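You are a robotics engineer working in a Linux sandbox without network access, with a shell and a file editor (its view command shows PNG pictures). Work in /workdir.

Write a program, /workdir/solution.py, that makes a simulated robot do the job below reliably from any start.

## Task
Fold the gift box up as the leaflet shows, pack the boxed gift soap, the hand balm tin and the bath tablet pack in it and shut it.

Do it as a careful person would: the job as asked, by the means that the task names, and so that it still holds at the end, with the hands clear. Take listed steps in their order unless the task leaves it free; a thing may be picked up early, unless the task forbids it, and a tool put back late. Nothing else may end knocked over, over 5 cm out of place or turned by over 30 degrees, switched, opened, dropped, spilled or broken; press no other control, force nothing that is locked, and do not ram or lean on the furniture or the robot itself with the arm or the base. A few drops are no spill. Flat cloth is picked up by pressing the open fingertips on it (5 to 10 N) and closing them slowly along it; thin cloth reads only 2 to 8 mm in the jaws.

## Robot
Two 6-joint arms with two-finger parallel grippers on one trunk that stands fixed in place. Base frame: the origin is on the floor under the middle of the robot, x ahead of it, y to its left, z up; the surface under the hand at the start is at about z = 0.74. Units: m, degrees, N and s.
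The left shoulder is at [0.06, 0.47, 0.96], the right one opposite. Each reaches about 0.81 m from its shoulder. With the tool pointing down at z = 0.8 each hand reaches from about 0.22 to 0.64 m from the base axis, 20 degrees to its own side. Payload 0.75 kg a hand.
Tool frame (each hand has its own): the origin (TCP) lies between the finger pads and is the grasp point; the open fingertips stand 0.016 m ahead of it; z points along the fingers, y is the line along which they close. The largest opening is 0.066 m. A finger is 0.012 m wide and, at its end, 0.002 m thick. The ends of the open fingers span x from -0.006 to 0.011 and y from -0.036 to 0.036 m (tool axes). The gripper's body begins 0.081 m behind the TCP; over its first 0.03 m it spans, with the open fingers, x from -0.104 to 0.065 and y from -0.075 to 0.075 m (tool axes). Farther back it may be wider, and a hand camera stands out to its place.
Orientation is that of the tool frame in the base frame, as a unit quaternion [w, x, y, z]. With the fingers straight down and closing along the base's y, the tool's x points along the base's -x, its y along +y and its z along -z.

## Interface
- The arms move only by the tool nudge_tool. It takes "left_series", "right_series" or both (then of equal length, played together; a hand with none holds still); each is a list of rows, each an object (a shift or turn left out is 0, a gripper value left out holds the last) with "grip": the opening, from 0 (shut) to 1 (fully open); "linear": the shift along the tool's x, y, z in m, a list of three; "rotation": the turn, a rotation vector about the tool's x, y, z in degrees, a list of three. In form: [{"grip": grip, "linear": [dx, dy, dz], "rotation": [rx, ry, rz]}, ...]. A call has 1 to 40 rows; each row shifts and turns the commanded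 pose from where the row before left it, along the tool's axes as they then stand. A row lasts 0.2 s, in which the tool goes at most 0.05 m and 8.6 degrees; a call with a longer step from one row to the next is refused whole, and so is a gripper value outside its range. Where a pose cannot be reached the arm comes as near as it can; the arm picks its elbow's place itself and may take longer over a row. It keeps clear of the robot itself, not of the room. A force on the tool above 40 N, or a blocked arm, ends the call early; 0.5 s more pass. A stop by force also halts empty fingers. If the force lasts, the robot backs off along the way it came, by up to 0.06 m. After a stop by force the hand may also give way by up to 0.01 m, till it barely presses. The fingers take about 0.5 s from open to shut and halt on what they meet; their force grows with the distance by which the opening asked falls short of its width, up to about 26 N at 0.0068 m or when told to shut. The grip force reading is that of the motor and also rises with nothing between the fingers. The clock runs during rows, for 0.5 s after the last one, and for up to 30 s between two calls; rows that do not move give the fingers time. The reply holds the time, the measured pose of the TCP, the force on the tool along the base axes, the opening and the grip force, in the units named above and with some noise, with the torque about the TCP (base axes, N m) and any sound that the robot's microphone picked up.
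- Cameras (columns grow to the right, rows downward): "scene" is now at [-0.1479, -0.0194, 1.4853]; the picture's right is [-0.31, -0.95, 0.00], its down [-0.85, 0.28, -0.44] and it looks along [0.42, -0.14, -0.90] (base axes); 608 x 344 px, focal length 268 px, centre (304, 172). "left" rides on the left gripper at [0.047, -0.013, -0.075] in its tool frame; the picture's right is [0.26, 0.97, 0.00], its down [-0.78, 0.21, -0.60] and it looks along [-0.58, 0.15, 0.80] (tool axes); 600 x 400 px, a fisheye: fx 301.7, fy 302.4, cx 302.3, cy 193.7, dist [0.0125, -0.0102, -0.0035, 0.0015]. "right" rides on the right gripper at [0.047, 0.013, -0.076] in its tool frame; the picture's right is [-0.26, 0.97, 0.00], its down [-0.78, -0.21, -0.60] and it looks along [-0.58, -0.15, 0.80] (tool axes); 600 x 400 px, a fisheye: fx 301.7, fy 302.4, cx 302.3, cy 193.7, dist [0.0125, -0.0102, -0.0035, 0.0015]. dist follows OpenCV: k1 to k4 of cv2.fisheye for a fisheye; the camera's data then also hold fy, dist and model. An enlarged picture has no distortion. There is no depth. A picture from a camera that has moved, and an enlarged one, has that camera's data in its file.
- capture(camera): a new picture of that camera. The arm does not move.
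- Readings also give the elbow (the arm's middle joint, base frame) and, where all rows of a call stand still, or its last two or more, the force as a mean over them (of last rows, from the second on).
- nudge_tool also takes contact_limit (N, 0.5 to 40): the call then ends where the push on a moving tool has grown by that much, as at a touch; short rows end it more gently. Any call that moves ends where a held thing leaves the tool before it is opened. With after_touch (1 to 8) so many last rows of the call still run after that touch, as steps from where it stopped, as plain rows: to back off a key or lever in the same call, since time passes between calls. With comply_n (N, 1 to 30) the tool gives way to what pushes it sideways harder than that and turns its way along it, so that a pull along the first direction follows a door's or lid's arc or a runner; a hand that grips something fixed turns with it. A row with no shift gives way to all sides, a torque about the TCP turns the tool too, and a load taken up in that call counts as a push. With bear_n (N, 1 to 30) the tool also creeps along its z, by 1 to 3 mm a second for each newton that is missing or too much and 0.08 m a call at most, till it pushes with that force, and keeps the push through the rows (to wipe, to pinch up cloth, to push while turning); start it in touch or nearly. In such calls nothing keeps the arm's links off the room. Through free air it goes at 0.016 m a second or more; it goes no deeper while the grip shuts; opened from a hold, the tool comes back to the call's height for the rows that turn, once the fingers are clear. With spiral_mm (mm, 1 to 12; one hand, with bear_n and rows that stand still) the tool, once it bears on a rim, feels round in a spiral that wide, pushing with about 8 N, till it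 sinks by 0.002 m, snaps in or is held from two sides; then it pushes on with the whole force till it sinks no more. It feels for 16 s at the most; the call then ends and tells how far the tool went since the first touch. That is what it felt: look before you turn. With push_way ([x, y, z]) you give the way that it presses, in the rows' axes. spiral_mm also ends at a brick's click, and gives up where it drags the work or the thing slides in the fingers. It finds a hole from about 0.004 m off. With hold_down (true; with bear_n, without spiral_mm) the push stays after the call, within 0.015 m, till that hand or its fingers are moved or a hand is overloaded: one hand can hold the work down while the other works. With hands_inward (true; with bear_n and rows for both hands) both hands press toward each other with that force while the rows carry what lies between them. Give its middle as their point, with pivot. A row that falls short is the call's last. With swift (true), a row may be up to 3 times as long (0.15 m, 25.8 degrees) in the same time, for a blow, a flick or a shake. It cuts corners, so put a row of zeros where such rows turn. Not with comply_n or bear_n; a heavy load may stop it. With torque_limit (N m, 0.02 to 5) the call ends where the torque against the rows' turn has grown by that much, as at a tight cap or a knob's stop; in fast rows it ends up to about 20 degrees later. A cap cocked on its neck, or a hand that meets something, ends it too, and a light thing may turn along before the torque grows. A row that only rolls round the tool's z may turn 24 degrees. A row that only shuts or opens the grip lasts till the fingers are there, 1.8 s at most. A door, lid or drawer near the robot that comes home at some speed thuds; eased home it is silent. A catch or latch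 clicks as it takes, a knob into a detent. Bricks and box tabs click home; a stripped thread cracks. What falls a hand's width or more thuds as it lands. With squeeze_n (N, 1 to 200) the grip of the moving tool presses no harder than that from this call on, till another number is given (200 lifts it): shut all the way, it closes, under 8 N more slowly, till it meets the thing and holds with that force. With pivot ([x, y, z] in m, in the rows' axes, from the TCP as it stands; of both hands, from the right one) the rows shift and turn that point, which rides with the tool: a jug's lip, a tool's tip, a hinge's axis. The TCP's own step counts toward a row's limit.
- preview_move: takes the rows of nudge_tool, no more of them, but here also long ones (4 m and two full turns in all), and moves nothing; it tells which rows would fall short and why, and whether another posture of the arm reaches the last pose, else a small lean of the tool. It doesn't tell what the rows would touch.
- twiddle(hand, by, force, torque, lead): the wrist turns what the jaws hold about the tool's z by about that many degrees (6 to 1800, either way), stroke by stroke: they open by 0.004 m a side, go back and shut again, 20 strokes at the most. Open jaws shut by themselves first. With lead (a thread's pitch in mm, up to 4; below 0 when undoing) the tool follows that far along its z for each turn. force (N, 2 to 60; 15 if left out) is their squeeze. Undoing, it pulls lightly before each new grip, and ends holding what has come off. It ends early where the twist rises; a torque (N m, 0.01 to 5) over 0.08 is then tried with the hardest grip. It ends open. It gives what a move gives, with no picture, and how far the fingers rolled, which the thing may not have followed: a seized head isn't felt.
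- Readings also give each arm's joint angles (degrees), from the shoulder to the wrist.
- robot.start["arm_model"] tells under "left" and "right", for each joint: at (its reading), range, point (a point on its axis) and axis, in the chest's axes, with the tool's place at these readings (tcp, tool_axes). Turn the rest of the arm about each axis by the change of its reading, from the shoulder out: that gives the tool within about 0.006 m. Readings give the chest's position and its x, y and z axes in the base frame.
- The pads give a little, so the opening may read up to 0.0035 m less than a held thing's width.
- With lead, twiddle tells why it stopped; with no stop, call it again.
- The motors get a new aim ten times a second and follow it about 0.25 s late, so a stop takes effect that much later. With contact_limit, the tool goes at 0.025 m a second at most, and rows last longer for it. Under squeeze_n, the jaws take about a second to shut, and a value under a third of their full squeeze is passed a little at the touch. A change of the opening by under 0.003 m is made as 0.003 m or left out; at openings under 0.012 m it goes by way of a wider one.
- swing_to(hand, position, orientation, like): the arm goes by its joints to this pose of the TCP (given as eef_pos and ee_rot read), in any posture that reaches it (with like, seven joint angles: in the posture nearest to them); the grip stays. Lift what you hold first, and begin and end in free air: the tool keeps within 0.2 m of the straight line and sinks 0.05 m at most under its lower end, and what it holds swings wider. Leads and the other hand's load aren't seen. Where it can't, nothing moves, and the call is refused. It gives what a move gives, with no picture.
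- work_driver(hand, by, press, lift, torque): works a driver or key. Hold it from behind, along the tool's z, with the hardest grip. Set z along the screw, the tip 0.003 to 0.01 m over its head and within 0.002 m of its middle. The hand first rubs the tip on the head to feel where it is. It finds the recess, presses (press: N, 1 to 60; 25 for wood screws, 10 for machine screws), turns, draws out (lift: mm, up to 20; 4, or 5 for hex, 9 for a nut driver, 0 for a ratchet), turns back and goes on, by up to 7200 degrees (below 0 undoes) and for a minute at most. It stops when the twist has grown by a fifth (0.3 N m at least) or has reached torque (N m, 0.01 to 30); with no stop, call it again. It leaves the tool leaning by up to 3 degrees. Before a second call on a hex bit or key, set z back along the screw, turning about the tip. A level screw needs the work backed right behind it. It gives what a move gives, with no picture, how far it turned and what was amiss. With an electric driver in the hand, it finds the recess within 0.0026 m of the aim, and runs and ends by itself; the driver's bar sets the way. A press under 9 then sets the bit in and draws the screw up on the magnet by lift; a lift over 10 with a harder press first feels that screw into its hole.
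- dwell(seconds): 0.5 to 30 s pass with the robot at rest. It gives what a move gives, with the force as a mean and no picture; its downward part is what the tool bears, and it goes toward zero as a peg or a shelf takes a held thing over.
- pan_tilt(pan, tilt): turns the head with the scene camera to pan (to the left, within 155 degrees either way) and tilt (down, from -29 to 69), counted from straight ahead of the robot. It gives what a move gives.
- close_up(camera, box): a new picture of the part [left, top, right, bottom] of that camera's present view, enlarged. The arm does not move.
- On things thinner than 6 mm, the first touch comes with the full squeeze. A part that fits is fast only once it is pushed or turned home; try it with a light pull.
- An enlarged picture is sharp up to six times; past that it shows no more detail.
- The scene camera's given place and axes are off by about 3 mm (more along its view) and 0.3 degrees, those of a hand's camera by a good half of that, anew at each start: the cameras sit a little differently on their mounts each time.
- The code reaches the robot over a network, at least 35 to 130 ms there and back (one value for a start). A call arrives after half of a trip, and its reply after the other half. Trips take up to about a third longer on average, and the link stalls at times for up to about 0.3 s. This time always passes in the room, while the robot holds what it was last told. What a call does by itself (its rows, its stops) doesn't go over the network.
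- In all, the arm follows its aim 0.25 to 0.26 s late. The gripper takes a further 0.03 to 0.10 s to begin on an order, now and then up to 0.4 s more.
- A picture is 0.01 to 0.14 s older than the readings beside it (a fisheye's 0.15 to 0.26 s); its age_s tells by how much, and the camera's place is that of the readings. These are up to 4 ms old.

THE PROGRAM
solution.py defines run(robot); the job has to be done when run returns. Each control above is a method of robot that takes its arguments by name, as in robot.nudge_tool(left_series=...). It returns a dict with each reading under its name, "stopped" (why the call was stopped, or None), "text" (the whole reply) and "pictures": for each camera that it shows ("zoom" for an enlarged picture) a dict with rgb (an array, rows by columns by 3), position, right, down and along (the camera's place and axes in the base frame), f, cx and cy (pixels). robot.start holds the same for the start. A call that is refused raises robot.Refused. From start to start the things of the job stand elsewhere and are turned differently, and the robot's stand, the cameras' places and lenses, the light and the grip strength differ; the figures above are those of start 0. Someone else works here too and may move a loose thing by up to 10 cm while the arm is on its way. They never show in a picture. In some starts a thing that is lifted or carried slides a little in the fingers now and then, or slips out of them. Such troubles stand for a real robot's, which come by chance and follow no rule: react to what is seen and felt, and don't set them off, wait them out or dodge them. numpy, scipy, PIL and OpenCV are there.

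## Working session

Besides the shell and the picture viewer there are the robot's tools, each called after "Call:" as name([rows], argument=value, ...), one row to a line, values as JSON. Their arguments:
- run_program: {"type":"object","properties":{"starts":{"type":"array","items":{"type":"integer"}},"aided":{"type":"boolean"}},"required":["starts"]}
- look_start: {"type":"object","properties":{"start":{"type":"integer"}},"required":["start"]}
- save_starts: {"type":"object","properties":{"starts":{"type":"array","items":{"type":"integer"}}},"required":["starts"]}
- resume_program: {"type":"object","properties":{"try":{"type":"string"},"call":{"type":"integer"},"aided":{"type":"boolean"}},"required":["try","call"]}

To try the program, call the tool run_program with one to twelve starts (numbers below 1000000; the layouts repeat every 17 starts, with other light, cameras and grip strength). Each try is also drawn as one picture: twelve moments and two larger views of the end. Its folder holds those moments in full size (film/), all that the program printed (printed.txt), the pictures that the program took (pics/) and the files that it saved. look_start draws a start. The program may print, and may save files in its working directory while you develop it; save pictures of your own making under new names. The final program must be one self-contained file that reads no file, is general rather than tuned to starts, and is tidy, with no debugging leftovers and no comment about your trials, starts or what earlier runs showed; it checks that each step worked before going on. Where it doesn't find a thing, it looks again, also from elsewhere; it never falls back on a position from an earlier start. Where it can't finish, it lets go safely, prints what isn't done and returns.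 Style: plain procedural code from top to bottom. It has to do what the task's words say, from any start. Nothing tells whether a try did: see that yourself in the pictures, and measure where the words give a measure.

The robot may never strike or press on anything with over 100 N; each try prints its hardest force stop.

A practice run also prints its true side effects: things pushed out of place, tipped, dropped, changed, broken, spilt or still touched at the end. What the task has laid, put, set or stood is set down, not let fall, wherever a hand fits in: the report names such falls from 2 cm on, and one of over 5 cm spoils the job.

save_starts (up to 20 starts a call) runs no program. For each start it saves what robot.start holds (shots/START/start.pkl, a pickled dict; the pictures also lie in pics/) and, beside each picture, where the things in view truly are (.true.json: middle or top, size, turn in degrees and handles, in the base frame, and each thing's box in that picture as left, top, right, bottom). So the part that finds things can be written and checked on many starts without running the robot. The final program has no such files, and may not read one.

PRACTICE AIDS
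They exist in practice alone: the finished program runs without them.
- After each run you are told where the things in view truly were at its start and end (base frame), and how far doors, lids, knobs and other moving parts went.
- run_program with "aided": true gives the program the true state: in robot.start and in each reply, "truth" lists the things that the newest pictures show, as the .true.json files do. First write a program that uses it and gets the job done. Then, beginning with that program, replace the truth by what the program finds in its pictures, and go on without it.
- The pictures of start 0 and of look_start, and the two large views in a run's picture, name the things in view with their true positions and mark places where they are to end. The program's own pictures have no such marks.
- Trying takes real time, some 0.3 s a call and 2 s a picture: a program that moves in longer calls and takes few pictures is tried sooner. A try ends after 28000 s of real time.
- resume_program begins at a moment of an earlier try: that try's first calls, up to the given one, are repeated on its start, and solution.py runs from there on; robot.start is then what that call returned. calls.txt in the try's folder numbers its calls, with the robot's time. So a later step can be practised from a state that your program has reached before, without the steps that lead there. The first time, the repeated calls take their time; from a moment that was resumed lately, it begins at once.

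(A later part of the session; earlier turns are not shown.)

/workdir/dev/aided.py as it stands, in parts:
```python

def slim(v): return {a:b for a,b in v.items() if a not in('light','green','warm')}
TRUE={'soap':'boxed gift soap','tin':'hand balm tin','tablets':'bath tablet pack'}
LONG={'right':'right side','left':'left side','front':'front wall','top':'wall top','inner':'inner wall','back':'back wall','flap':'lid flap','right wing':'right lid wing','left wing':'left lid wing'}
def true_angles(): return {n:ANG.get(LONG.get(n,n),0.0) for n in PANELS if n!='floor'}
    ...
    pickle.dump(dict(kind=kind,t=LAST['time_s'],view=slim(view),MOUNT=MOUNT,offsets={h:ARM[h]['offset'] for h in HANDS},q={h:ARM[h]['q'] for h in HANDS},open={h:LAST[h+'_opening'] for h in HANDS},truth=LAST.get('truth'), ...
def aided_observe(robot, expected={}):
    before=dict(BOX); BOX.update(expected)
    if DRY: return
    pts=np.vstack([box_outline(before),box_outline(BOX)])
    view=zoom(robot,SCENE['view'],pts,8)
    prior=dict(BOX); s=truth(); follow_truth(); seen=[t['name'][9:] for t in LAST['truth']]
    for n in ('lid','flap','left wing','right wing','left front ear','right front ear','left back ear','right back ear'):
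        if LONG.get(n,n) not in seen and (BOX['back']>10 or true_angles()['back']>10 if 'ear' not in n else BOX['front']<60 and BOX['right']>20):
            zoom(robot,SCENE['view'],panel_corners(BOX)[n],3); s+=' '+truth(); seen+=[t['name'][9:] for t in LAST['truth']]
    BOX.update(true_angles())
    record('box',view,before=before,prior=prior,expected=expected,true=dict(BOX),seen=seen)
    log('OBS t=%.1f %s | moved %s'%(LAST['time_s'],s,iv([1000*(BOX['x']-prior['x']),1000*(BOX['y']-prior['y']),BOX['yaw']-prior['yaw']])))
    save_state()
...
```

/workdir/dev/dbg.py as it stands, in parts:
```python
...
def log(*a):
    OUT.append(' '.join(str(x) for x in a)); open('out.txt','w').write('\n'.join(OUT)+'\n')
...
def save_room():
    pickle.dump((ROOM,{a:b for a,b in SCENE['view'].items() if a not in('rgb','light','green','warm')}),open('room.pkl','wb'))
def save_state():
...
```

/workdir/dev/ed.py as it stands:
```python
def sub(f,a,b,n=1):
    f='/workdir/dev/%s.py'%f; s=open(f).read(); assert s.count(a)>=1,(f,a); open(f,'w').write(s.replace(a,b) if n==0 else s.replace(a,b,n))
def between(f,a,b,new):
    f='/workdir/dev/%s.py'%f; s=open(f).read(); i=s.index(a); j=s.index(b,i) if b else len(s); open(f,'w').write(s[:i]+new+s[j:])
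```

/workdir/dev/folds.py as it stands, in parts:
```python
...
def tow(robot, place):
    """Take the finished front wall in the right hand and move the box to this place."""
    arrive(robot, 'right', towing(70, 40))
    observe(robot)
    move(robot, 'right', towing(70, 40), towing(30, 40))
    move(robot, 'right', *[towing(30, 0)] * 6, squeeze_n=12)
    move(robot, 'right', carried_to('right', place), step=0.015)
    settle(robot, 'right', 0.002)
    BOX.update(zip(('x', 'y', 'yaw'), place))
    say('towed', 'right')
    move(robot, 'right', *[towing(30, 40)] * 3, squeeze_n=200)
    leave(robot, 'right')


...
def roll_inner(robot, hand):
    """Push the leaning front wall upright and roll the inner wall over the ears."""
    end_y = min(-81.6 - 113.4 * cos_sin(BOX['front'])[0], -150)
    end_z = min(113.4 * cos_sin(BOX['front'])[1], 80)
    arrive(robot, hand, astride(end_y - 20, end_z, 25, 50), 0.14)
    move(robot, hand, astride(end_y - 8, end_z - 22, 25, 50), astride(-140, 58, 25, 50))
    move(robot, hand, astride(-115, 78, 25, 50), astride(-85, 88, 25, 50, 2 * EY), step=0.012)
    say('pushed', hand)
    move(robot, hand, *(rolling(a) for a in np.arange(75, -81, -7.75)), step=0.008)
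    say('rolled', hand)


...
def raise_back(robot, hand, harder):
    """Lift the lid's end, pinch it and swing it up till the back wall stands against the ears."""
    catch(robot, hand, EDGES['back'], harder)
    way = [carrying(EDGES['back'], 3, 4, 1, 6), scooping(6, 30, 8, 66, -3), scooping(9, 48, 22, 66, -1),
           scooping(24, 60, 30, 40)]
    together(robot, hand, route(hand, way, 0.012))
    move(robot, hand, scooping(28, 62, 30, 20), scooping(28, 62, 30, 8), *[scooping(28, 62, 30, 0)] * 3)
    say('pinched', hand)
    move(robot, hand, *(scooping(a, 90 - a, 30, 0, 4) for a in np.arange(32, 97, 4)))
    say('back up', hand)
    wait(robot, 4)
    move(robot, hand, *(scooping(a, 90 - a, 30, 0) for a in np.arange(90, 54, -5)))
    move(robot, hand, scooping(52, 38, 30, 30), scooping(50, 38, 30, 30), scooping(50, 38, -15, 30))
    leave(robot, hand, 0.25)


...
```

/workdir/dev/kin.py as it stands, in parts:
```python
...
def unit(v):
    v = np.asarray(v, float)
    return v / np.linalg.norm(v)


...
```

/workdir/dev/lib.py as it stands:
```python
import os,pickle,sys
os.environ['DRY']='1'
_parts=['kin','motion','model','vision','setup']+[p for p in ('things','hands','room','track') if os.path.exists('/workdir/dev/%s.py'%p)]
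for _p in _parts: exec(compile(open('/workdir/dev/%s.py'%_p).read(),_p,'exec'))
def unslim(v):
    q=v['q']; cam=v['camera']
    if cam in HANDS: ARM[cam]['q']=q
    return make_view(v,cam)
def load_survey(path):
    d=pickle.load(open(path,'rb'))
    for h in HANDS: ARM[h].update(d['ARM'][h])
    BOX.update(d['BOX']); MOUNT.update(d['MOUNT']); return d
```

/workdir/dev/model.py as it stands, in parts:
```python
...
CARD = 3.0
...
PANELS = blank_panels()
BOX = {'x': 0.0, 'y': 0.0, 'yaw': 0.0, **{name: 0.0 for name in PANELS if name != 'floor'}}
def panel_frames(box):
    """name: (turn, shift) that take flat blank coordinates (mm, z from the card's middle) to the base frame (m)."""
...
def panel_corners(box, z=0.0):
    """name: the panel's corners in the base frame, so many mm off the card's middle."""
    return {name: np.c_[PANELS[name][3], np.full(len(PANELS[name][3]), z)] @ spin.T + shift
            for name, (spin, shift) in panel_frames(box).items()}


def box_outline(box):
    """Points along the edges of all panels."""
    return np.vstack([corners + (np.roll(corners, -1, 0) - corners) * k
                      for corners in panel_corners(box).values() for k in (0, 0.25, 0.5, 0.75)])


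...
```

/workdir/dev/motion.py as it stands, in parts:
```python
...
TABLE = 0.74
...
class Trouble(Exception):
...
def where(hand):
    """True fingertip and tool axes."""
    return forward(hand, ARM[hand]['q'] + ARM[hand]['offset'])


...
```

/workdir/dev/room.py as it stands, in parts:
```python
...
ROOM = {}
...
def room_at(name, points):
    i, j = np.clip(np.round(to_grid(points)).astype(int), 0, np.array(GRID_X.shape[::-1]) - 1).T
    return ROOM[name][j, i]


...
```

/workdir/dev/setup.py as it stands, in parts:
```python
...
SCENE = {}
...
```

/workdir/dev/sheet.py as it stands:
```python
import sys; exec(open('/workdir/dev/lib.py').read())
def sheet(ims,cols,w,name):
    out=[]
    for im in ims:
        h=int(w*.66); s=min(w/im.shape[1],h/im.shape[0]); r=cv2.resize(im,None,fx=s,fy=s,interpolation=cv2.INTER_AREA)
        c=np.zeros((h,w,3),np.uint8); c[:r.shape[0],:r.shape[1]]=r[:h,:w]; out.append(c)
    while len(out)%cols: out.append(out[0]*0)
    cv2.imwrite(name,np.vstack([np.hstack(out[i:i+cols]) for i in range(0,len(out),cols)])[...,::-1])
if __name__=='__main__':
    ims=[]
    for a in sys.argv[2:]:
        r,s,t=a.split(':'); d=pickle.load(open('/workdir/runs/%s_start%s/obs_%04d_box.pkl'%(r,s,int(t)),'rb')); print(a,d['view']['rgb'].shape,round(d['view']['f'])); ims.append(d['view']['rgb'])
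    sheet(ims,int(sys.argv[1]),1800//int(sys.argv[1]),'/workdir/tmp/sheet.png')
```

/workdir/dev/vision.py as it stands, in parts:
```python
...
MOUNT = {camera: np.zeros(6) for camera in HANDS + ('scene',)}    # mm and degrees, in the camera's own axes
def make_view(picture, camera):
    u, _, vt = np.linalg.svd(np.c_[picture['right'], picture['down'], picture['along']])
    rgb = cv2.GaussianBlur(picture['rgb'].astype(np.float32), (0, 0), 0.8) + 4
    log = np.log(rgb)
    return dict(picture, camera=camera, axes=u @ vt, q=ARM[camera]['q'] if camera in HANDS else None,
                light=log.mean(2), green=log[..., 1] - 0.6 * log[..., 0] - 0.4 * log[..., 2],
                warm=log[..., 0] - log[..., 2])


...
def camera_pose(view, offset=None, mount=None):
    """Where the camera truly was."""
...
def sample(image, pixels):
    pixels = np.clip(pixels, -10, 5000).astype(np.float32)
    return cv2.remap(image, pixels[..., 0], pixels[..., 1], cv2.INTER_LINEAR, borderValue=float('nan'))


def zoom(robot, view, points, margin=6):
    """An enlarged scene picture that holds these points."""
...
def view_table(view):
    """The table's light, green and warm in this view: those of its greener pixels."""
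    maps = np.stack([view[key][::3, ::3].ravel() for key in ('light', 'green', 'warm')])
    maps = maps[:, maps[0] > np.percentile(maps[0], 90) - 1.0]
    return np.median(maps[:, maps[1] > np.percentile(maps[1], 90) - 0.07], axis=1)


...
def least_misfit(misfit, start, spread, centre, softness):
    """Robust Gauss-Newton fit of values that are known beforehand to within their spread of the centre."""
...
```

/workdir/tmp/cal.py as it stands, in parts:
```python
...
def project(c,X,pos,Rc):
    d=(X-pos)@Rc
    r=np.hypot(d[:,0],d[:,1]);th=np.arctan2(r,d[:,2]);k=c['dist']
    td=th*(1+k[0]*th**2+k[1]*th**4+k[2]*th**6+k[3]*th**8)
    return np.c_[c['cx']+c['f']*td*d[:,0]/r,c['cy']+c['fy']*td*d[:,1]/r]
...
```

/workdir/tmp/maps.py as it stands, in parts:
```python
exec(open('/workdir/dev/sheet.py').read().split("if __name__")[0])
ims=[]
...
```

View /workdir/tmp/sheet.png

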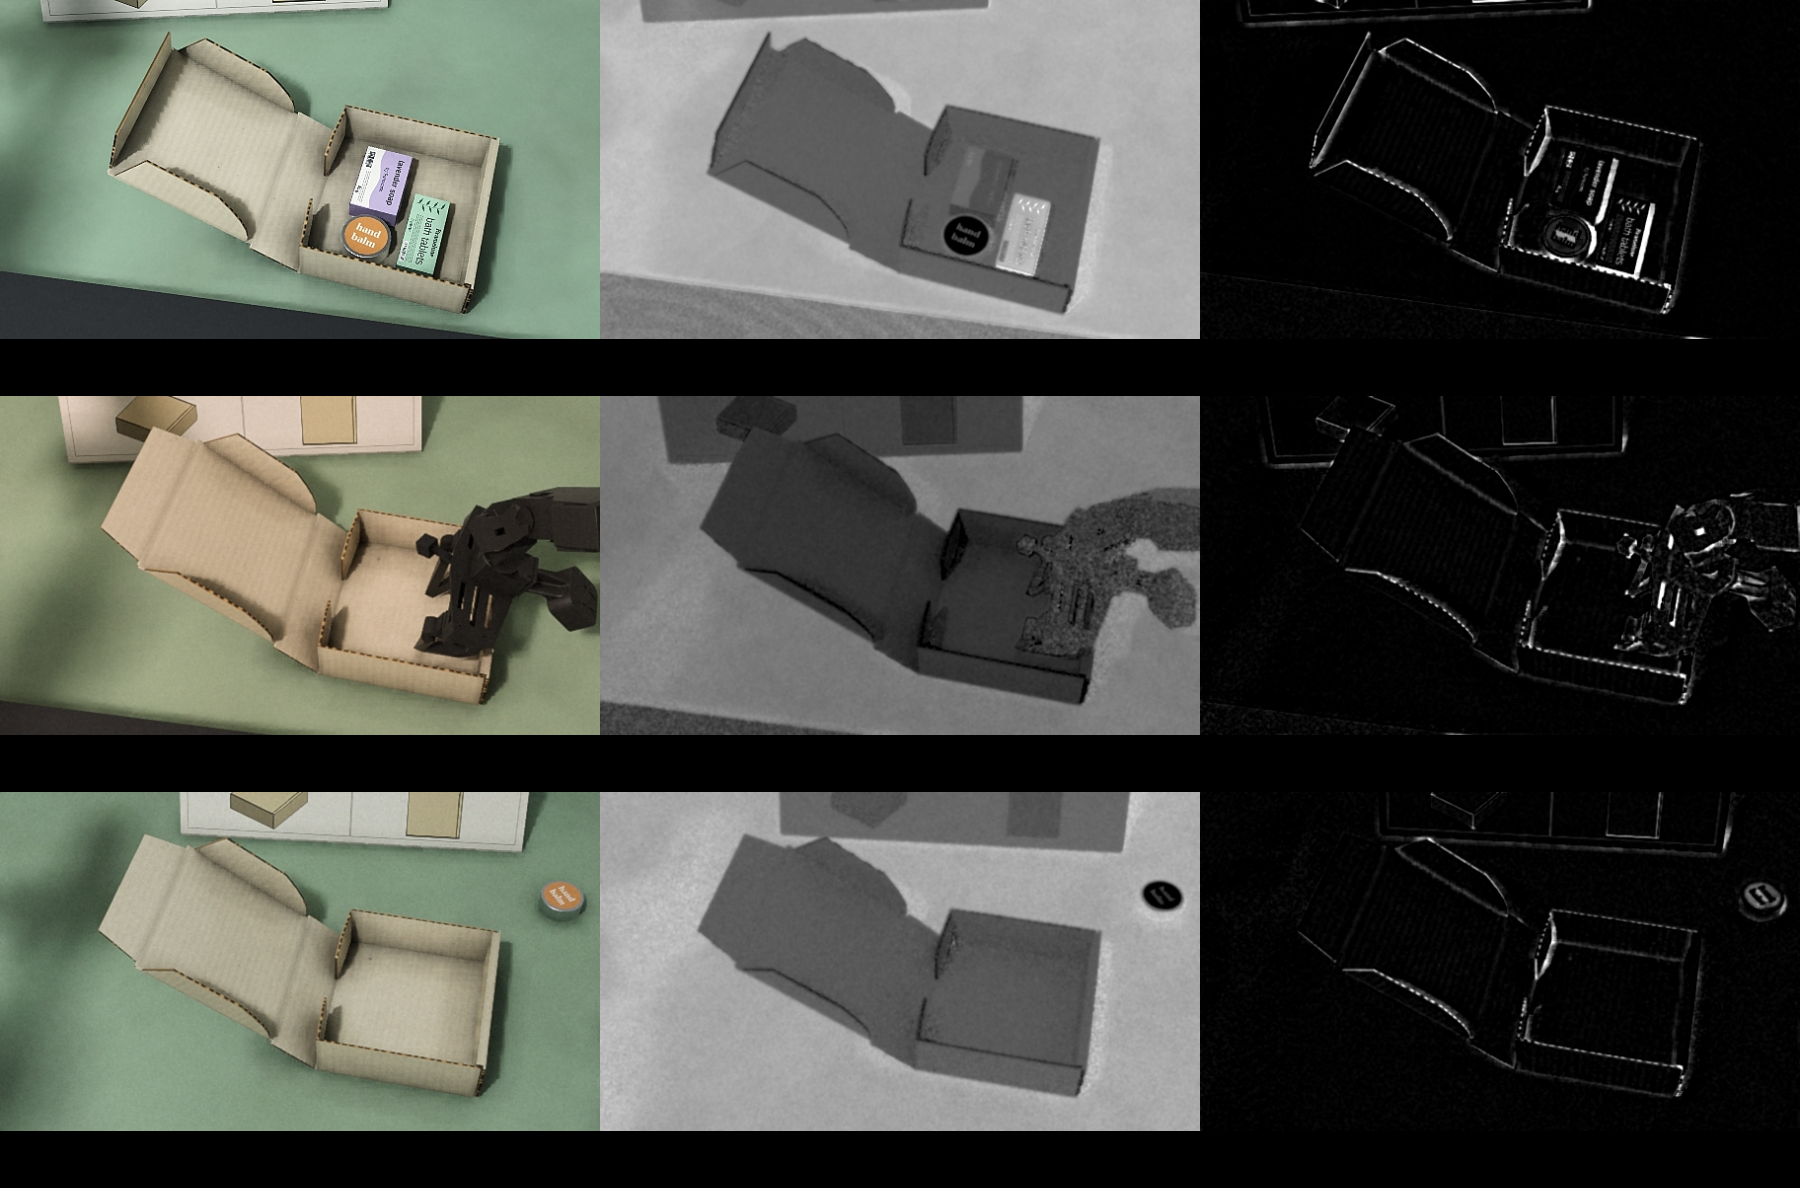

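```bash
cd /workdir && python3 - <<'E'
exec(open('dev/ed.py').read())
sub('vision',"warm=log[..., 0] - log[..., 2])","warm=log[..., 0] - log[..., 2], red=log[..., 0] - log[..., 1])")
sub('aided',"('light','green','warm')","('light','green','warm','red','card','brown','lit','pose','evidence')")
sub('dbg',"('rgb','light','green','warm')","('rgb','light','green','warm','red')")
E
cat > dev/track.py <<'E'


# ---------------------------------------------------------------- following the box
def edge_samples():
    """Points along the panels' edges: the panel's number, the point, the way out and whether the card is cut there."""
    def on_hinge(name, point):
        _, through, axis, _ = PANELS[name]
        return abs((point - through) @ np.array(axis)[::-1]) < 0.6

    rows = []
    for number, (name, (parent, _, _, outline)) in enumerate(PANELS.items()):
        children = [child for child in PANELS if PANELS[child][0] == name]
        for a, b in zip(np.array(outline, float), np.roll(np.array(outline, float), -1, 0)):
            count = round(np.linalg.norm(b - a) / 5)
            for point in (a + (b - a) * (k + 0.5) / count for k in range(count)):
                if not any(on_hinge(child, point) for child in children):
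                    rows.append((number, [*point, 0], unit([(b - a)[1], -(b - a)[0], 0]), not on_hinge(name, point)))
    return [np.array(column) for column in zip(*rows)]


def panel_stencils():
    stencils = np.zeros((len(PANELS), 700, 700), np.uint8)
    for stencil, (_, _, _, outline) in zip(stencils, PANELS.values()):
        cv2.fillPoly(stencil, [np.round(np.array(outline) + 350).astype(np.int32)], 1)
    return stencils.astype(bool)


EDGE_PANEL, EDGE_POINT, EDGE_OUT, EDGE_CUT = edge_samples()
STENCILS = panel_stencils()
PLACE = ('x', 'y', 'yaw')


def box_view(view):
    """Add what tells card from table: card (1) or table (-1), the brown of cut edges, and where nothing dark hides it."""
    table_light = view_table(view)[0]
    lit = cv2.morphologyEx(np.uint8(view['light'] > table_light - 0.85), cv2.MORPH_CLOSE, np.ones((5, 5), np.uint8))
    place, axes = pose = camera_pose(view)
    rows, columns = np.indices(lit.shape)
    rays = np.dstack([columns - view['cx'], rows - view['cy'], np.full(lit.shape, view['f'])]) @ axes.T
    ground = place + rays * (TABLE - place[2]) / np.minimum(rays[..., 2:], -1)
    open_table = (lit > 0) & (room_at('table', ground.reshape(-1, 3)).reshape(lit.shape) > 2)
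    red = view['red'][open_table]
    table = np.median(red[red < np.percentile(red, 15) + 0.08])
    card = np.median(np.append(red[red > table + 0.11], table + 0.2))
    level = (view['red'] - card) / (card - table)
    shown = np.clip(3 * level + 1.5, -1, 1)
    return dict(view, pose=pose, card=shown, brown=np.maximum(level, 0), evidence=shown * open_table,
                lit=cv2.erode(lit, np.ones((5, 5), np.uint8)).astype(np.float32))


def silhouette(view, box):
    mask = np.zeros(view['card'].shape, np.uint8)
    for corners in panel_corners(box).values():
        cv2.fillPoly(mask, [np.round(project(view, corners, view['pose']) * 16).astype(np.int32)], 1, shift=4)
    return mask


def covered_card(view, box):
    """By how much the box's silhouette covers more card than table."""
    return view['evidence'][silhouette(view, box) > 0].sum() * (900 / view['f']) ** 2 / 50


def edges_in_space(box):
    spins, shifts = (np.array(part) for part in zip(*panel_frames(box).values()))
    return spins, shifts, np.einsum('nij,nj->ni', spins[EDGE_PANEL], EDGE_POINT) + shifts[EDGE_PANEL]


def edge_profiles(view, box, offsets):
    """The edges in sight, as indices, pixels and ways out, and how well each shows at these offsets (0 to 1)."""
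    spins, shifts, points = edges_in_space(box)
    out, face, eye = np.einsum('nij,nj->ni', spins[EDGE_PANEL], EDGE_OUT), spins[EDGE_PANEL, :, 2], view['pose'][0]
    near, far = (points + 0.5 * out - shifts[:, None]) @ spins * 1e6, (eye - shifts[:, None]) @ spins * 1e6
    share = near[..., 2:] / (near[..., 2:] - far[..., 2:] + 1e-9)
    i, j = np.clip(near + share * (far - near) + 350.5, 0, 699).astype(int).transpose(2, 0, 1)[:2]
    hidden = np.any(STENCILS[np.arange(len(PANELS))[:, None], j, i] & (share[..., 0] > 0.004), axis=0)
    pixels, ahead, beside, above = project(view, points + np.array([0 * out, out, 1000 * np.cross(out, face), face]),
                                           view['pose'])
    across = (beside - pixels)[:, ::-1] * [1, -1]
    across *= np.sign(np.sum(across * (ahead - pixels), 1, keepdims=True)) / (np.hypot(*across.T)[:, None] + 1e-9)
    half = CARD / 2 * np.where(EDGE_CUT, np.abs(np.sum(across * (above - pixels), 1)), view['f'] / 900)
    outer = sample(silhouette(view, box), (pixels + across * (half[:, None] + 3))[None])[0] == 0
    cut = EDGE_CUT & (half > 0.6) & (np.sum(out * (eye - points), 1) > 0)
    seen = np.flatnonzero((outer | cut) & ~hidden & (sample(view['lit'], pixels[None])[0] > 0.5))
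    pixels, across, half, outer, cut = (part[seen, None] for part in (pixels, across, half, outer, cut))

    def read(name, beyond):
        return np.nan_to_num(sample(view[name], pixels + across * (offsets + beyond)[..., None]))

    if not len(seen):
        return seen, pixels[:, 0], across[:, 0], np.zeros((0, len(offsets)))
    step = sum(read('card', half - d) - read('card', half + d) for d in (0.7, 2.5)) / 4
    ridge = np.tanh(5 * (read('brown', 0) - np.maximum(read('brown', -half - 2), read('brown', half + 2))))
    return seen, pixels[:, 0], across[:, 0], (outer * np.maximum(step, 0) + cut * np.maximum(ridge, 0)) / (1.0 * outer + cut)


def agreement(view, box):
    shown = edge_profiles(view, box, np.array([-1.5, 0, 1.5]))[3].max(1, initial=0)
    return covered_card(view, box) + 1.5 * np.sum(shown - 0.3)


def shift_onto_card(view, box, steps):
    """Move and turn the box, in steps of so many m, as long as it covers the card better."""
    best = covered_card(view, box)
    for step in steps:
        for _ in range(12):
            tried = [dict(box, x=box['x'] + step * i, y=box['y'] + step * j, yaw=box['yaw'] + 300 * step * k)
                     for i, j, k in np.vstack([np.eye(3), -np.eye(3), (0.5, 0, 1), (-0.5, 0, -1)])]
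            scores = [covered_card(view, other) for other in tried]
            if max(scores) <= best + 1:
                break
            best, box = max(scores), tried[int(np.argmax(scores))]
    return box


def fit_edges(view, box, centre, spreads, reaches):
    """Lay the box's edges on those in the picture, changing the values that have a spread round their centre."""
    def misfit(values):
        points = edges_in_space(dict(box, **dict(zip(spreads, values))))[2][seen[found]]
        return np.sum((project(view, points, view['pose']) - pixels[found]) * across[found], 1) - offset[found]

    for reach in reaches:
        offsets = np.arange(-reach, reach + 0.1, 0.25)
        seen, pixels, across, shown = edge_profiles(view, box, offsets)
        found, offset = shown.max(1, initial=0) > 0.35, offsets[np.argmax(shown - 0.01 * np.abs(offsets), axis=1)]
        values = least_misfit(misfit, [box[name] for name in spreads], np.array(list(spreads.values())),
                              np.array([centre[name] for name in spreads]), max(1.5, reach / 2.5))[0]
        box = dict(box, **dict(zip(spreads, values)))
    return box


def fit_box(view, box, moved):
    """The box's place and folds as the picture shows them; the panels that were moved are sought at all angles."""
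    loose = {'x': 0.02, 'y': 0.02, 'yaw': 8.0}
    loose.update({name: 0.7 for name in PANELS if name != 'floor' and abs(box[name]) > 10})
    loose.update({name: 0.5 for name in ('lid', 'flap', 'left wing', 'right wing') if box['back'] > 10})
    loose.update({name: 4.0 for name in moved})
    guess = box = shift_onto_card(view, box, (0.016, 0.008, 0.004))
    box = fit_edges(view, box, guess, loose, (10, 5))
    for name in moved:
        step = 1 if name in ('back', 'lid', 'front') else 2
        angles = np.r_[box[name], np.arange(-70 if 'ear' in name else 0, 125, step)]
        box[name] = max(angles, key=lambda a: agreement(view, dict(box, **{name: a})) - min(abs(a - guess[name]) / 5, 3))
    return fit_edges(view, box, box, loose, (5, 3, 3))
E
cat > dev/ttrack.py <<'E'
import glob,time,re as _re
exec(open('/workdir/dev/sheet.py').read().split("if __name__")[0])
LONG={'right':'right side','left':'left side','front':'front wall','top':'wall top','inner':'inner wall','back':'back wall','flap':'lid flap','right wing':'right lid wing','left wing':'left lid wing'}
SH={'left':'L','right':'R','left front ear':'lf','right front ear':'rf','left back ear':'lb','right back ear':'rb','front':'F','top':'T','inner':'I','back':'B','lid':'D','flap':'P','left wing':'lw','right wing':'rw'}
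def load(f):
    d=pickle.load(open(f,'rb')); MOUNT.update(d['MOUNT']); ROOM.update(pickle.load(open(os.path.dirname(f)+'/room.pkl','rb'))[0])
    return d,box_view(unslim(d['view']))
def draw(v,b,k=2):
    im=cv2.resize(v['rgb'],None,fx=k,fy=k,interpolation=cv2.INTER_CUBIC)
    seen,px,ac,sh=edge_profiles(v,b,np.array([-1.5,0,1.5]))
    for p,s in zip(px,sh.max(1)): cv2.circle(im,tuple(np.round((p+.5)*k-.5).astype(int).tolist()),1,(0,0,255) if s>.35 else (255,0,0),-1)
    return im
if __name__=='__main__':
  for run in sys.argv[1:]:
    E=[];T=[];print('==',run)
    for f in sorted(glob.glob('/workdir/runs/%s/obs_*_box.pkl'%run)):
        d,v=load(f); t0=time.time()
        b=fit_box(v,dict(d['prior']),[n for n in d['expected'] if n not in('top','inner')]); T.append(time.time()-t0)
        t=d['true']; e=[1000*(b['x']-t['x']),1000*(b['y']-t['y']),b['yaw']-t['yaw']]; E.append(e)
        sh=edge_profiles(v,b,np.array([-1.5,0,1.5]))[3].max(1)
        bad=['%s %.0f/%.0f'%(SH[n],b[n],t[n]) for n in SH if LONG.get(n,n) in d['seen'] and abs(b[n]-t[n])>(2.5 if n in('back','lid') else 4) and n not in('top','inner')]
        if bad or max(abs(e[0]),abs(e[1]))>2.2 or abs(e[2])>1.3 or (sh>.35).mean()<.7: print(f[-12:-8],np.round(e,1),'%d %.2f'%(len(sh),(sh>.35).mean()),*bad,'|',*[SH[n] for n in d['expected']])
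    print('mean',np.round(np.mean(E,0),2),'sd',np.round(np.std(E,0),2),'n',len(E),'cpu %.1f max %.1f'%(np.mean(T),max(T)))
E
export OMP_NUM_THREADS=1; python3 dev/ttrack.py 062_start13 > tmp/a.txt 2>&1 & python3 dev/ttrack.py 062_start9 > tmp/b.txt 2>&1; wait; cat tmp/a.txt tmp/b.txt
```

```text
== 062_start13
0503 [ 0.5 -0.  -0.3] 236 0.94 rf 85/89 | F T I
0666 [ 0.  -1.2  0.5] 293 0.82 rw 127/73 |
0715 [ 0.2 -0.8  0.2] 305 0.71 rw 160/94 |
0752 [ 0.9 -1.3  0.6] 249 0.88 B 35/38 |
0764 [ 0.1 -1.   0.3] 283 0.81 B 34/37 D 2/-2 lw 127/73 |
0791 [ 0.1 -0.9  0.4] 280 0.83 D 2/-1 | lw B D
0814 [ 0.4 -0.8  0. ] 241 0.88 D 2/-1 | P B D
0835 [ 0.4 -0.7  0.1] 281 0.75 P 133/77 |
0947 [0.3 0.8 0.3] 169 0.93 lb 85/90 rb 84/90 | B D P
0974 [-0.3 -3.1  0.3] 190 0.89 P 83/88 | B D P
mean [ 0.21 -0.54  0.3 ] sd [0.46 0.57 0.23] n 59 cpu 0.5 max 1.7
== 062_start9
0557 [ 0.3  0.6 -0.3] 226 0.95 lf 85/90 | F T I
0722 [-0.1 -0.6 -0.2] 310 0.75 B 34/37 lw 127/73 rw 163/95 |
0912 [-0.4 -2.2 -0.9] 148 0.95 lb 82/90 B 88/90 D 63/60 | B D P
0940 [-0.4 -3.7 -0.7] 200 0.87 P 80/88 | B D P
mean [-0.05 -0.36 -0.36] sd [0.35 0.66 0.26] n 58 cpu 0.5 max 1.8
```

```bash
cd /workdir && export OMP_NUM_THREADS=1; python3 dev/ttrack.py 062_start10 062_start16 061_start1 060_start3 > tmp/a.txt 2>&1 & python3 dev/ttrack.py 061_start5 061_start10 061_start15 061_start13 > tmp/b.txt 2>&1; wait; cat tmp/a.txt tmp/b.txt
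cat > dev/tdraw.py <<'E'
exec(open('/workdir/dev/ttrack.py').read().split("\nif __name__")[0])
ims=[]
for a in sys.argv[1:]:
    r,s,t=a.split(':'); d,v=load('/workdir/runs/%s_start%s/obs_%04d_box.pkl'%(r,s,int(t)))
    b=fit_box(v,dict(d['prior']),[n for n in d['expected'] if n not in('top','inner')])
    im=draw(v,b,3); p=project(v,box_outline(b),v['pose'])*3; lo=np.maximum(p.min(0)-30,0).astype(int); hi=(p.max(0)+30).astype(int)
    ims.append(im[lo[1]:hi[1],lo[0]:hi[0]])
sheet(ims,2,900,'/workdir/tmp/sheet.png')
E
python3 dev/tdraw.py 062:9:912 062:9:940 062:13:814 062:13:974
```

```text
== 062_start10
0623 [1.1 0.2 0.4] 242 0.95 rf 84/89 | F T I
0731 [ 1.3 -0.2  0.2] 272 0.80 B 31/35 |
0744 [ 0.7 -0.2  0.2] 299 0.81 B 31/34 D 1/-2 rw 127/73 |
0802 [ 1.4 -0.3  0.2] 303 0.72 B 34/38 |
0813 [1.1 0.1 0.4] 317 0.69 B 33/36 D 2/-2 lw 125/72 rw 160/90 |
0989 [ 1.2  0.4 -0.3] 178 0.92 lb 85/90 rb 85/90 | B D P
1016 [ 0.6 -3.4  0. ] 188 0.88 P 79/88 | B D P
mean [ 0.72 -0.11  0.12] sd [0.39 0.49 0.31] n 66 cpu 0.4 max 1.6
== 062_start16
0515 [-0.1  0.2 -0.2] 236 0.94 rf 84/89 | F T I
0604 [ 0.2 -0.3  0.3] 265 0.80 B 31/36 |
0615 [ 0.7 -0.5  0.3] 299 0.87 D 5/-0 |
0663 [-0.2 -0.2  0.4] 303 0.82 rw 127/73 |
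0709 [-0.5 -0.5 -0.1] 322 0.67 rw 153/88 |
0781 [ 0.2 -0.3  0.6] 284 0.83 lw 165/97 |
0828 [ 0.3 -0.4  0.7] 301 0.77 P 132/76 |
0943 [-0.4  0.8  0.2] 175 0.94 lb 84/90 rb 83/90 | B D P
0971 [1.4 5.  0.1] 241 0.88 F 86/90 P 82/88 | B D P
mean [0.04 0.02 0.19] sd [0.34 0.75 0.33] n 64 cpu 0.4 max 1.6
== 061_start1
0113 [-0.2 -0.   0. ] 317 0.65 |
mean [ 0.53  0.14 -0.1 ] sd [0.34 0.32 0.25] n 38 cpu 0.3 max 1.4
== 060_start3
0713 [0.9 0.4 0.7] 285 0.61 B 36/23 | lw
mean [ 0.58 -0.11  0.32] sd [0.24 0.39 0.37] n 3 cpu 0.5 max 0.5
== 061_start5
0615 [0.8 1.2 0.2] 237 0.92 rf 84/90 | F T I
0764 [1.1 0.4 0.2] 299 0.67 B 33/38 |
0775 [ 1.9 -0.1 -0.1] 290 0.76 B 33/38 D 4/-2 rw 128/73 |
0824 [1.2 0.2 0.2] 312 0.69 rw 154/94 |
0923 [1.6 0.7 0.9] 316 0.83 lw 74/59 |
1009 [1.5 2.7 0.3] 336 0.93 |
1019 [1.4 2.8 0.2] 303 0.94 |
1032 [1.9 3.  0.4] 337 0.92 |
1054 [1.4 2.9 0.6] 334 0.93 |
1066 [1.3 2.8 0.5] 304 0.95 |
1080 [0.9 3.3 0.2] 336 0.93 |
1091 [0.8 2.3 0.5] 310 0.95 |
mean [1.22 0.6  0.3 ] sd [0.47 0.92 0.32] n 78 cpu 0.4 max 1.7
== 061_start10
0587 [0.4 0.2 0.2] 242 0.95 rf 84/89 | F T I
0695 [ 0.8 -0.1  0.1] 268 0.80 B 31/36 |
0707 [1.4 0.1 0. ] 295 0.82 B 30/34 D 3/-2 rw 126/72 |
0764 [ 0.5  0.5 -0.2] 282 0.74 P -6/-1 |
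0774 [ 0.8  0.1 -0.1] 317 0.75 lw 127/73 rw 161/93 |
mean [0.67 0.14 0.21] sd [0.29 0.32 0.28] n 56 cpu 0.4 max 1.6
== 061_start15
mean [ 0.39 -0.35  0.22] sd [0.34 0.31 0.3 ] n 51 cpu 0.5 max 1.6
== 061_start13
mean [ 0.2  -0.31  0.02] sd [0.3  0.45 0.29] n 32 cpu 0.3 max 1.3
```

View /workdir/tmp/sheet.png

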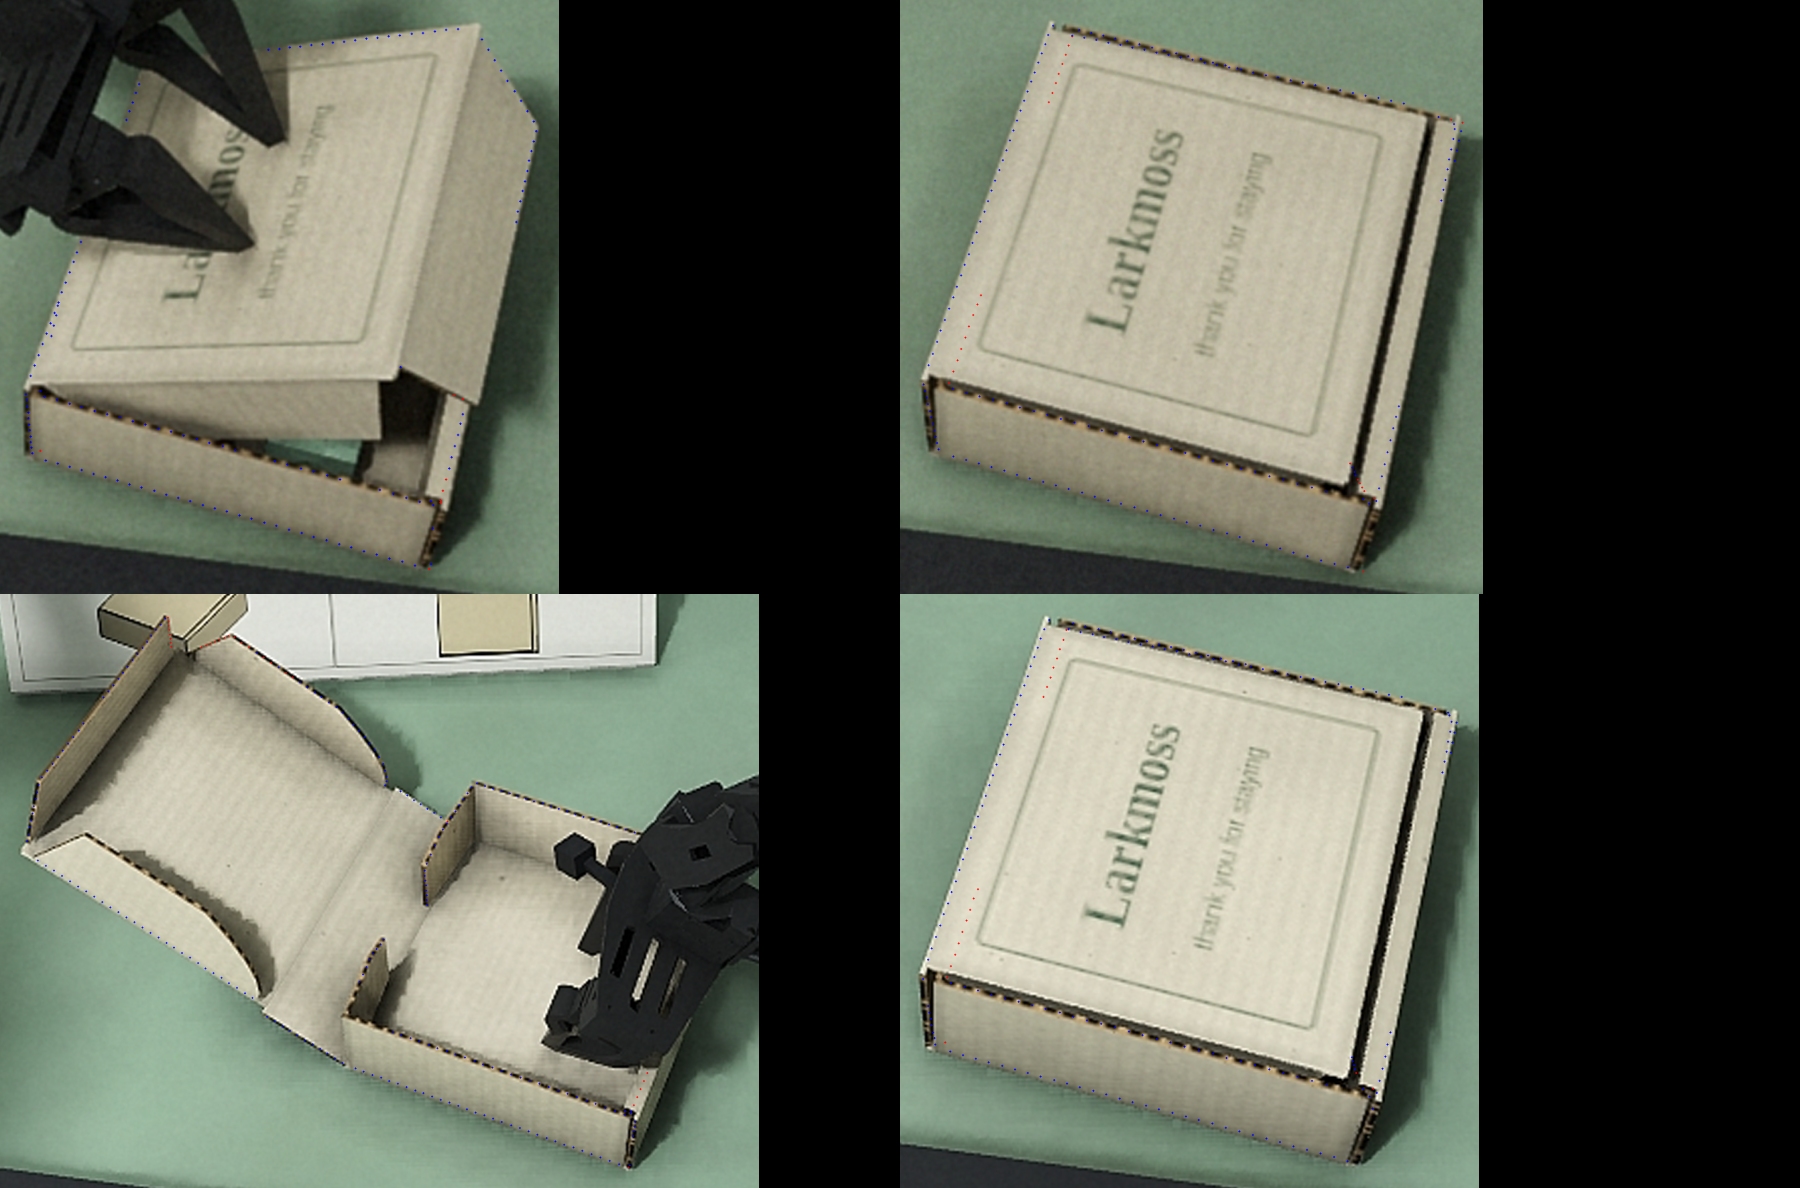

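```bash
cd /workdir && python3 - <<'E'
exec(open('dev/ed.py').read())
between('track',"def edge_profiles",None,'''def edge_profiles(view, box, offsets):
    """The edges in sight, as indices, pixels and ways out, and how much speaks for each at these offsets: a step from
    card to table at the silhouette, and a brown line where a cut faces the camera."""
    spins, shifts, points = edges_in_space(box)
    out, face, eye = np.einsum('nij,nj->ni', spins[EDGE_PANEL], EDGE_OUT), spins[EDGE_PANEL, :, 2], view['pose'][0]
    near, far = (points + 0.5 * out - shifts[:, None]) @ spins * 1e6, (eye - shifts[:, None]) @ spins * 1e6
    share = near[..., 2:] / (near[..., 2:] - far[..., 2:] + 1e-9)
    i, j = np.clip(near + share * (far - near) + 350.5, 0, 699).astype(int).transpose(2, 0, 1)[:2]
    hidden = np.any(STENCILS[np.arange(len(PANELS))[:, None], j, i] & (share[..., 0] > 0.004), axis=0)
    pixels, ahead, beside, above = project(view, points + np.array([0 * out, out, 1000 * np.cross(out, face), face]),
                                           view['pose'])
    across = (beside - pixels)[:, ::-1] * [1, -1]
    across *= np.sign(np.sum(across * (ahead - pixels), 1, keepdims=True)) / (np.hypot(*across.T)[:, None] + 1e-9)
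    half = CARD / 2 * np.where(EDGE_CUT, np.abs(np.sum(across * (above - pixels), 1)), view['f'] / 750)
    outside = (pixels + across * (half[:, None] + 3))[None]
    outer = (sample(silhouette(view, box), outside)[0] == 0) & (np.abs(sample(view['evidence'], outside)[0]) > 0)
    cut = EDGE_CUT & (half > 0.6) & (np.sum(out * (eye - points), 1) > 0)
    seen = np.flatnonzero((outer | cut) & ~hidden & (sample(view['lit'], pixels[None])[0] > 0.5))
    if not len(seen):
        return seen, pixels[seen], across[seen], np.zeros((0, len(offsets)))
    pixels, across, half, outer, cut = (part[seen, None] for part in (pixels, across, half, outer, cut))

    def read(name, beyond):
        return np.nan_to_num(sample(view[name], pixels + across * (offsets + beyond)[..., None]))

    step = sum(read('card', half - d) - read('card', half + d) for d in (0.7, 2.5)) / 4
    ridge = np.tanh(5 * (read('brown', 0) - np.maximum(read('brown', -half - 2), read('brown', half + 2))))
    return seen, pixels[:, 0], across[:, 0], outer * (np.maximum(step, 0) - 0.35) + cut * (np.maximum(ridge, 0) - 0.25)


def edge_support(view, box):
    """The panel's number and the support for each edge point in sight."""
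    seen, _, _, shown = edge_profiles(view, box, np.array([-1.5, 0, 1.5]))
    return EDGE_PANEL[seen], shown.max(1, initial=-1)


def agreement(view, box):
    return covered_card(view, box) + 1.5 * edge_support(view, box)[1].sum()


def shift_onto_card(view, box):
    """Move and turn the box, in ever smaller steps, as long as it covers the card better."""
    best = covered_card(view, box)
    for step in (0.016, 0.008, 0.004):
        for _ in range(20):
            tried = [dict(box, x=box['x'] + step * i, y=box['y'] + step * j, yaw=box['yaw'] + 300 * step * k)
                     for i, j, k in np.vstack([np.eye(3), -np.eye(3), (0.5, 0, 1), (-0.5, 0, -1)])]
            scores = [covered_card(view, other) for other in tried]
            if max(scores) <= best + 1:
                break
            best, box = max(scores), tried[int(np.argmax(scores))]
    return box


def fit_edges(view, box, moved, reaches):
    """Lay the box's edges on those in the picture; of its folds, those that were moved may change the most."""
    def misfit(values):
        points = edges_in_space(dict(box, **dict(zip(spreads, values))))[2][seen[found]]
        return np.sum((project(view, points, view['pose']) - pixels[found]) * across[found], 1) - offset[found]

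    spreads = {'x': 0.02, 'y': 0.02, 'yaw': 8.0}
    spreads.update({name: 1.5 for name in FOLDS if abs(box[name]) > 10})
    spreads.update({name: 4.0 for name in moved})
    centre = np.array([box[name] for name in spreads])
    for reach in reaches:
        offsets = np.arange(-reach, reach + 0.1, 0.25)
        seen, pixels, across, shown = edge_profiles(view, box, offsets)
        found, offset = shown.max(1, initial=0) > 0.1, offsets[np.argmax(shown - 0.01 * np.abs(offsets), axis=1)]
        values = least_misfit(misfit, [box[name] for name in spreads], np.array(list(spreads.values())), centre,
                              max(1.5, reach / 2.5))[0]
        box = dict(box, **dict(zip(spreads, values)))
    return box


def seek_folds(view, box, names):
    """Try these folds at all angles."""
    for name in names:
        angles = np.r_[box[name], np.arange(*FOLDS[name])]
        best = max(angles, key=lambda a: agreement(view, dict(box, **{name: a})) - min(abs(a - box[name]) / 3, 4))
        box = dict(box, **{name: best})
    return fit_edges(view, box, names, (5, 3, 3))


def fit_box(view, box, moved):
    """The box's place and folds as the picture shows them, beginning with this guess."""
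    box = fit_edges(view, shift_onto_card(view, box), moved, (10, 5))
    box = seek_folds(view, box, moved)
    panels, support = edge_support(view, box)
    amiss = [name for k, name in enumerate(PANELS)
             if name in FOLDS and np.sum(support[panels == k] < 0) > max(7, 0.55 * np.sum(panels == k))]
    return seek_folds(view, box, amiss) if amiss else box


def observe(robot, *outcomes):
    """Look where the box is and how it is folded; the outcomes are angles that the last move may have left."""
    moved = [name for name in FOLDS if any(name in outcome for outcome in outcomes)]
    for margin in (8, 8, 45, 8, 90, 8):
        guesses = [dict(BOX, **outcome) for outcome in outcomes + ({},)]
        view = box_view(zoom(robot, SCENE['view'], np.vstack([box_outline(guess) for guess in guesses]), margin))
        box = max((fit_box(view, guess, moved) for guess in guesses), key=lambda box: agreement(view, box))
        support = edge_support(view, box)[1]
        clear = np.sum(support > 0) > max(70, 0.7 * len(support))
        if clear and margin < 10 and np.hypot(box['x'] - BOX['x'], box['y'] - BOX['y']) < 0.025:
            return BOX.update(box)
        if np.sum(support > 0) > max(50, 0.4 * len(support)):
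            BOX.update({name: box[name] for name in PLACE})
    raise Trouble('the gift box cannot be made out')
''')
sub('track',"PLACE = ('x', 'y', 'yaw')\n","""PLACE = ('x', 'y', 'yaw')
FOLDS = {name: (-70, 135, 2) if 'ear' in name else (0, 95, 1) if name in ('front', 'back', 'lid') else (0, 135, 2)
         for name in PANELS if name not in ('floor', 'top', 'inner')}    # the angles at which each is sought
""")
E
cat > dev/tseq.py <<'E'
exec(open('/workdir/dev/ttrack.py').read().split("\nif __name__")[0])
mode=sys.argv[1]; rng=np.random.default_rng(1)
def clean(e):
    e=dict(e)
    if 'right wing' in e or 'left wing' in e or e.get('flap')==77: e.pop('lid',0); e.pop('back',0)
    if e.get('flap')==77: e['back']=27
    if e.get('back')==37: e['lid']=-2
    if e.get('back')==89: e.pop('flap')
    return e
for run in sys.argv[2:]:
    E=[];T=[];print('==',run); last=None
    fs=sorted(glob.glob('/workdir/runs/%s/obs_*_box.pkl'%run))
    for k,f in enumerate(fs):
        d,v=load(f); zoom=lambda *a:v; e=clean(d['expected'])
        if last is None: BOX.update(d['before'])
        else:
            for n in PLACE: BOX[n]+=d['before'][n]-last[n]
        t=last=d['true']; t0=time.time()
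        if e.get('lid')==-2: BOX['lid']=e.pop('lid')
        try: observe(None,*([e] if e else []))
        except Trouble as x: print(f[-12:-8],x); BOX.update(t)
        T.append(time.time()-t0); b=dict(BOX)
        if mode=='seq':
            err=[1000*(b['x']-t['x']),1000*(b['y']-t['y']),b['yaw']-t['yaw']]; E.append(err); sh=edge_support(v,b)[1]
            bad=['%s %.0f/%.0f'%(SH[n],b[n],t[n]) for n in FOLDS if LONG.get(n,n) in d['seen'] and abs(b[n]-t[n])>(2.5 if n in('back','lid') else 4)]
            if bad or max(abs(err[0]),abs(err[1]))>2.2 or abs(err[2])>1.3 or (sh>0).mean()<.8 or t['back']>80: print(f[-12:-8],np.round(err,1),'%d %.2f'%(len(sh),(sh>0).mean()),*bad,'|',*['%s=%.0f'%(SH[n],b[n]) for n in e])
            continue
        if mode=='fail':
            nxt=clean(pickle.load(open(fs[min(k+1,len(fs)-1)],'rb'))['expected'])
            if not nxt: continue
            args=[nxt]
        else:
            if k%3: continue
            a=rng.uniform(0,6.3); r=rng.uniform(.02,.06); BOX['x']+=r*np.cos(a); BOX['y']+=r*np.sin(a); BOX['yaw']+=rng.uniform(-20,20); args=[]
        try: observe(None,*args)
        except Trouble as x: print(f[-12:-8],x)
        err=[1000*(b['x']-BOX['x']),1000*(b['y']-BOX['y']),b['yaw']-BOX['yaw']]; E.append(err)
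        bad=['%s %.0f/%.0f'%(SH[n],BOX[n],b[n]) for n in FOLDS if abs(b[n]-BOX[n])>4]
        if bad or np.abs(err).max()>1.2: print(f[-12:-8],np.round(err,1),*bad,'|',*[SH[n] for a in args for n in a])
        BOX.update(b)
    print('mean',np.round(np.mean(E,0),2),'sd',np.round(np.std(E,0),2),'n',len(E),'cpu %.1f max %.1f'%(np.mean(T),max(T)))
E
export OMP_NUM_THREADS=1; python3 dev/tseq.py seq 062_start10 062_start16 061_start5  061_start15 > tmp/a.txt 2>&1 & python3 dev/tseq.py seq 062_start9 062_start13 061_start10 061_start1 > tmp/b.txt 2>&1; wait; cat tmp/a.txt tmp/b.txt
```

```text
== 062_start10
Traceback (most recent call last):
  File "/workdir/dev/tseq.py", line 20, in <module>
    try: observe(None,*([e] if e else []))
         ~~~~~~~^^^^^^^^^^^^^^^^^^^^^^^^^^
  File "track", line 168, in observe
KeyError: 'view'
== 062_start9
Traceback (most recent call last):
  File "/workdir/dev/tseq.py", line 20, in <module>
    try: observe(None,*([e] if e else []))
         ~~~~~~~^^^^^^^^^^^^^^^^^^^^^^^^^^
  File "track", line 168, in observe
KeyError: 'view'
```

```bash
cd /workdir; export OMP_NUM_THREADS=1; python3 dev/tseq.py fail 062_start10 062_start16 061_start5 > tmp/a.txt 2>&1 & python3 dev/tseq.py move 062_start9 062_start13 061_start15 > tmp/b.txt 2>&1; wait; cat tmp/a.txt tmp/b.txt
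```

```text
== 062_start10
Traceback (most recent call last):
  File "/workdir/dev/tseq.py", line 20, in <module>
    try: observe(None,*([e] if e else []))
         ~~~~~~~^^^^^^^^^^^^^^^^^^^^^^^^^^
  File "track", line 168, in observe
KeyError: 'view'
== 062_start9
Traceback (most recent call last):
  File "/workdir/dev/tseq.py", line 20, in <module>
    try: observe(None,*([e] if e else []))
         ~~~~~~~^^^^^^^^^^^^^^^^^^^^^^^^^^
  File "track", line 168, in observe
KeyError: 'view'
```

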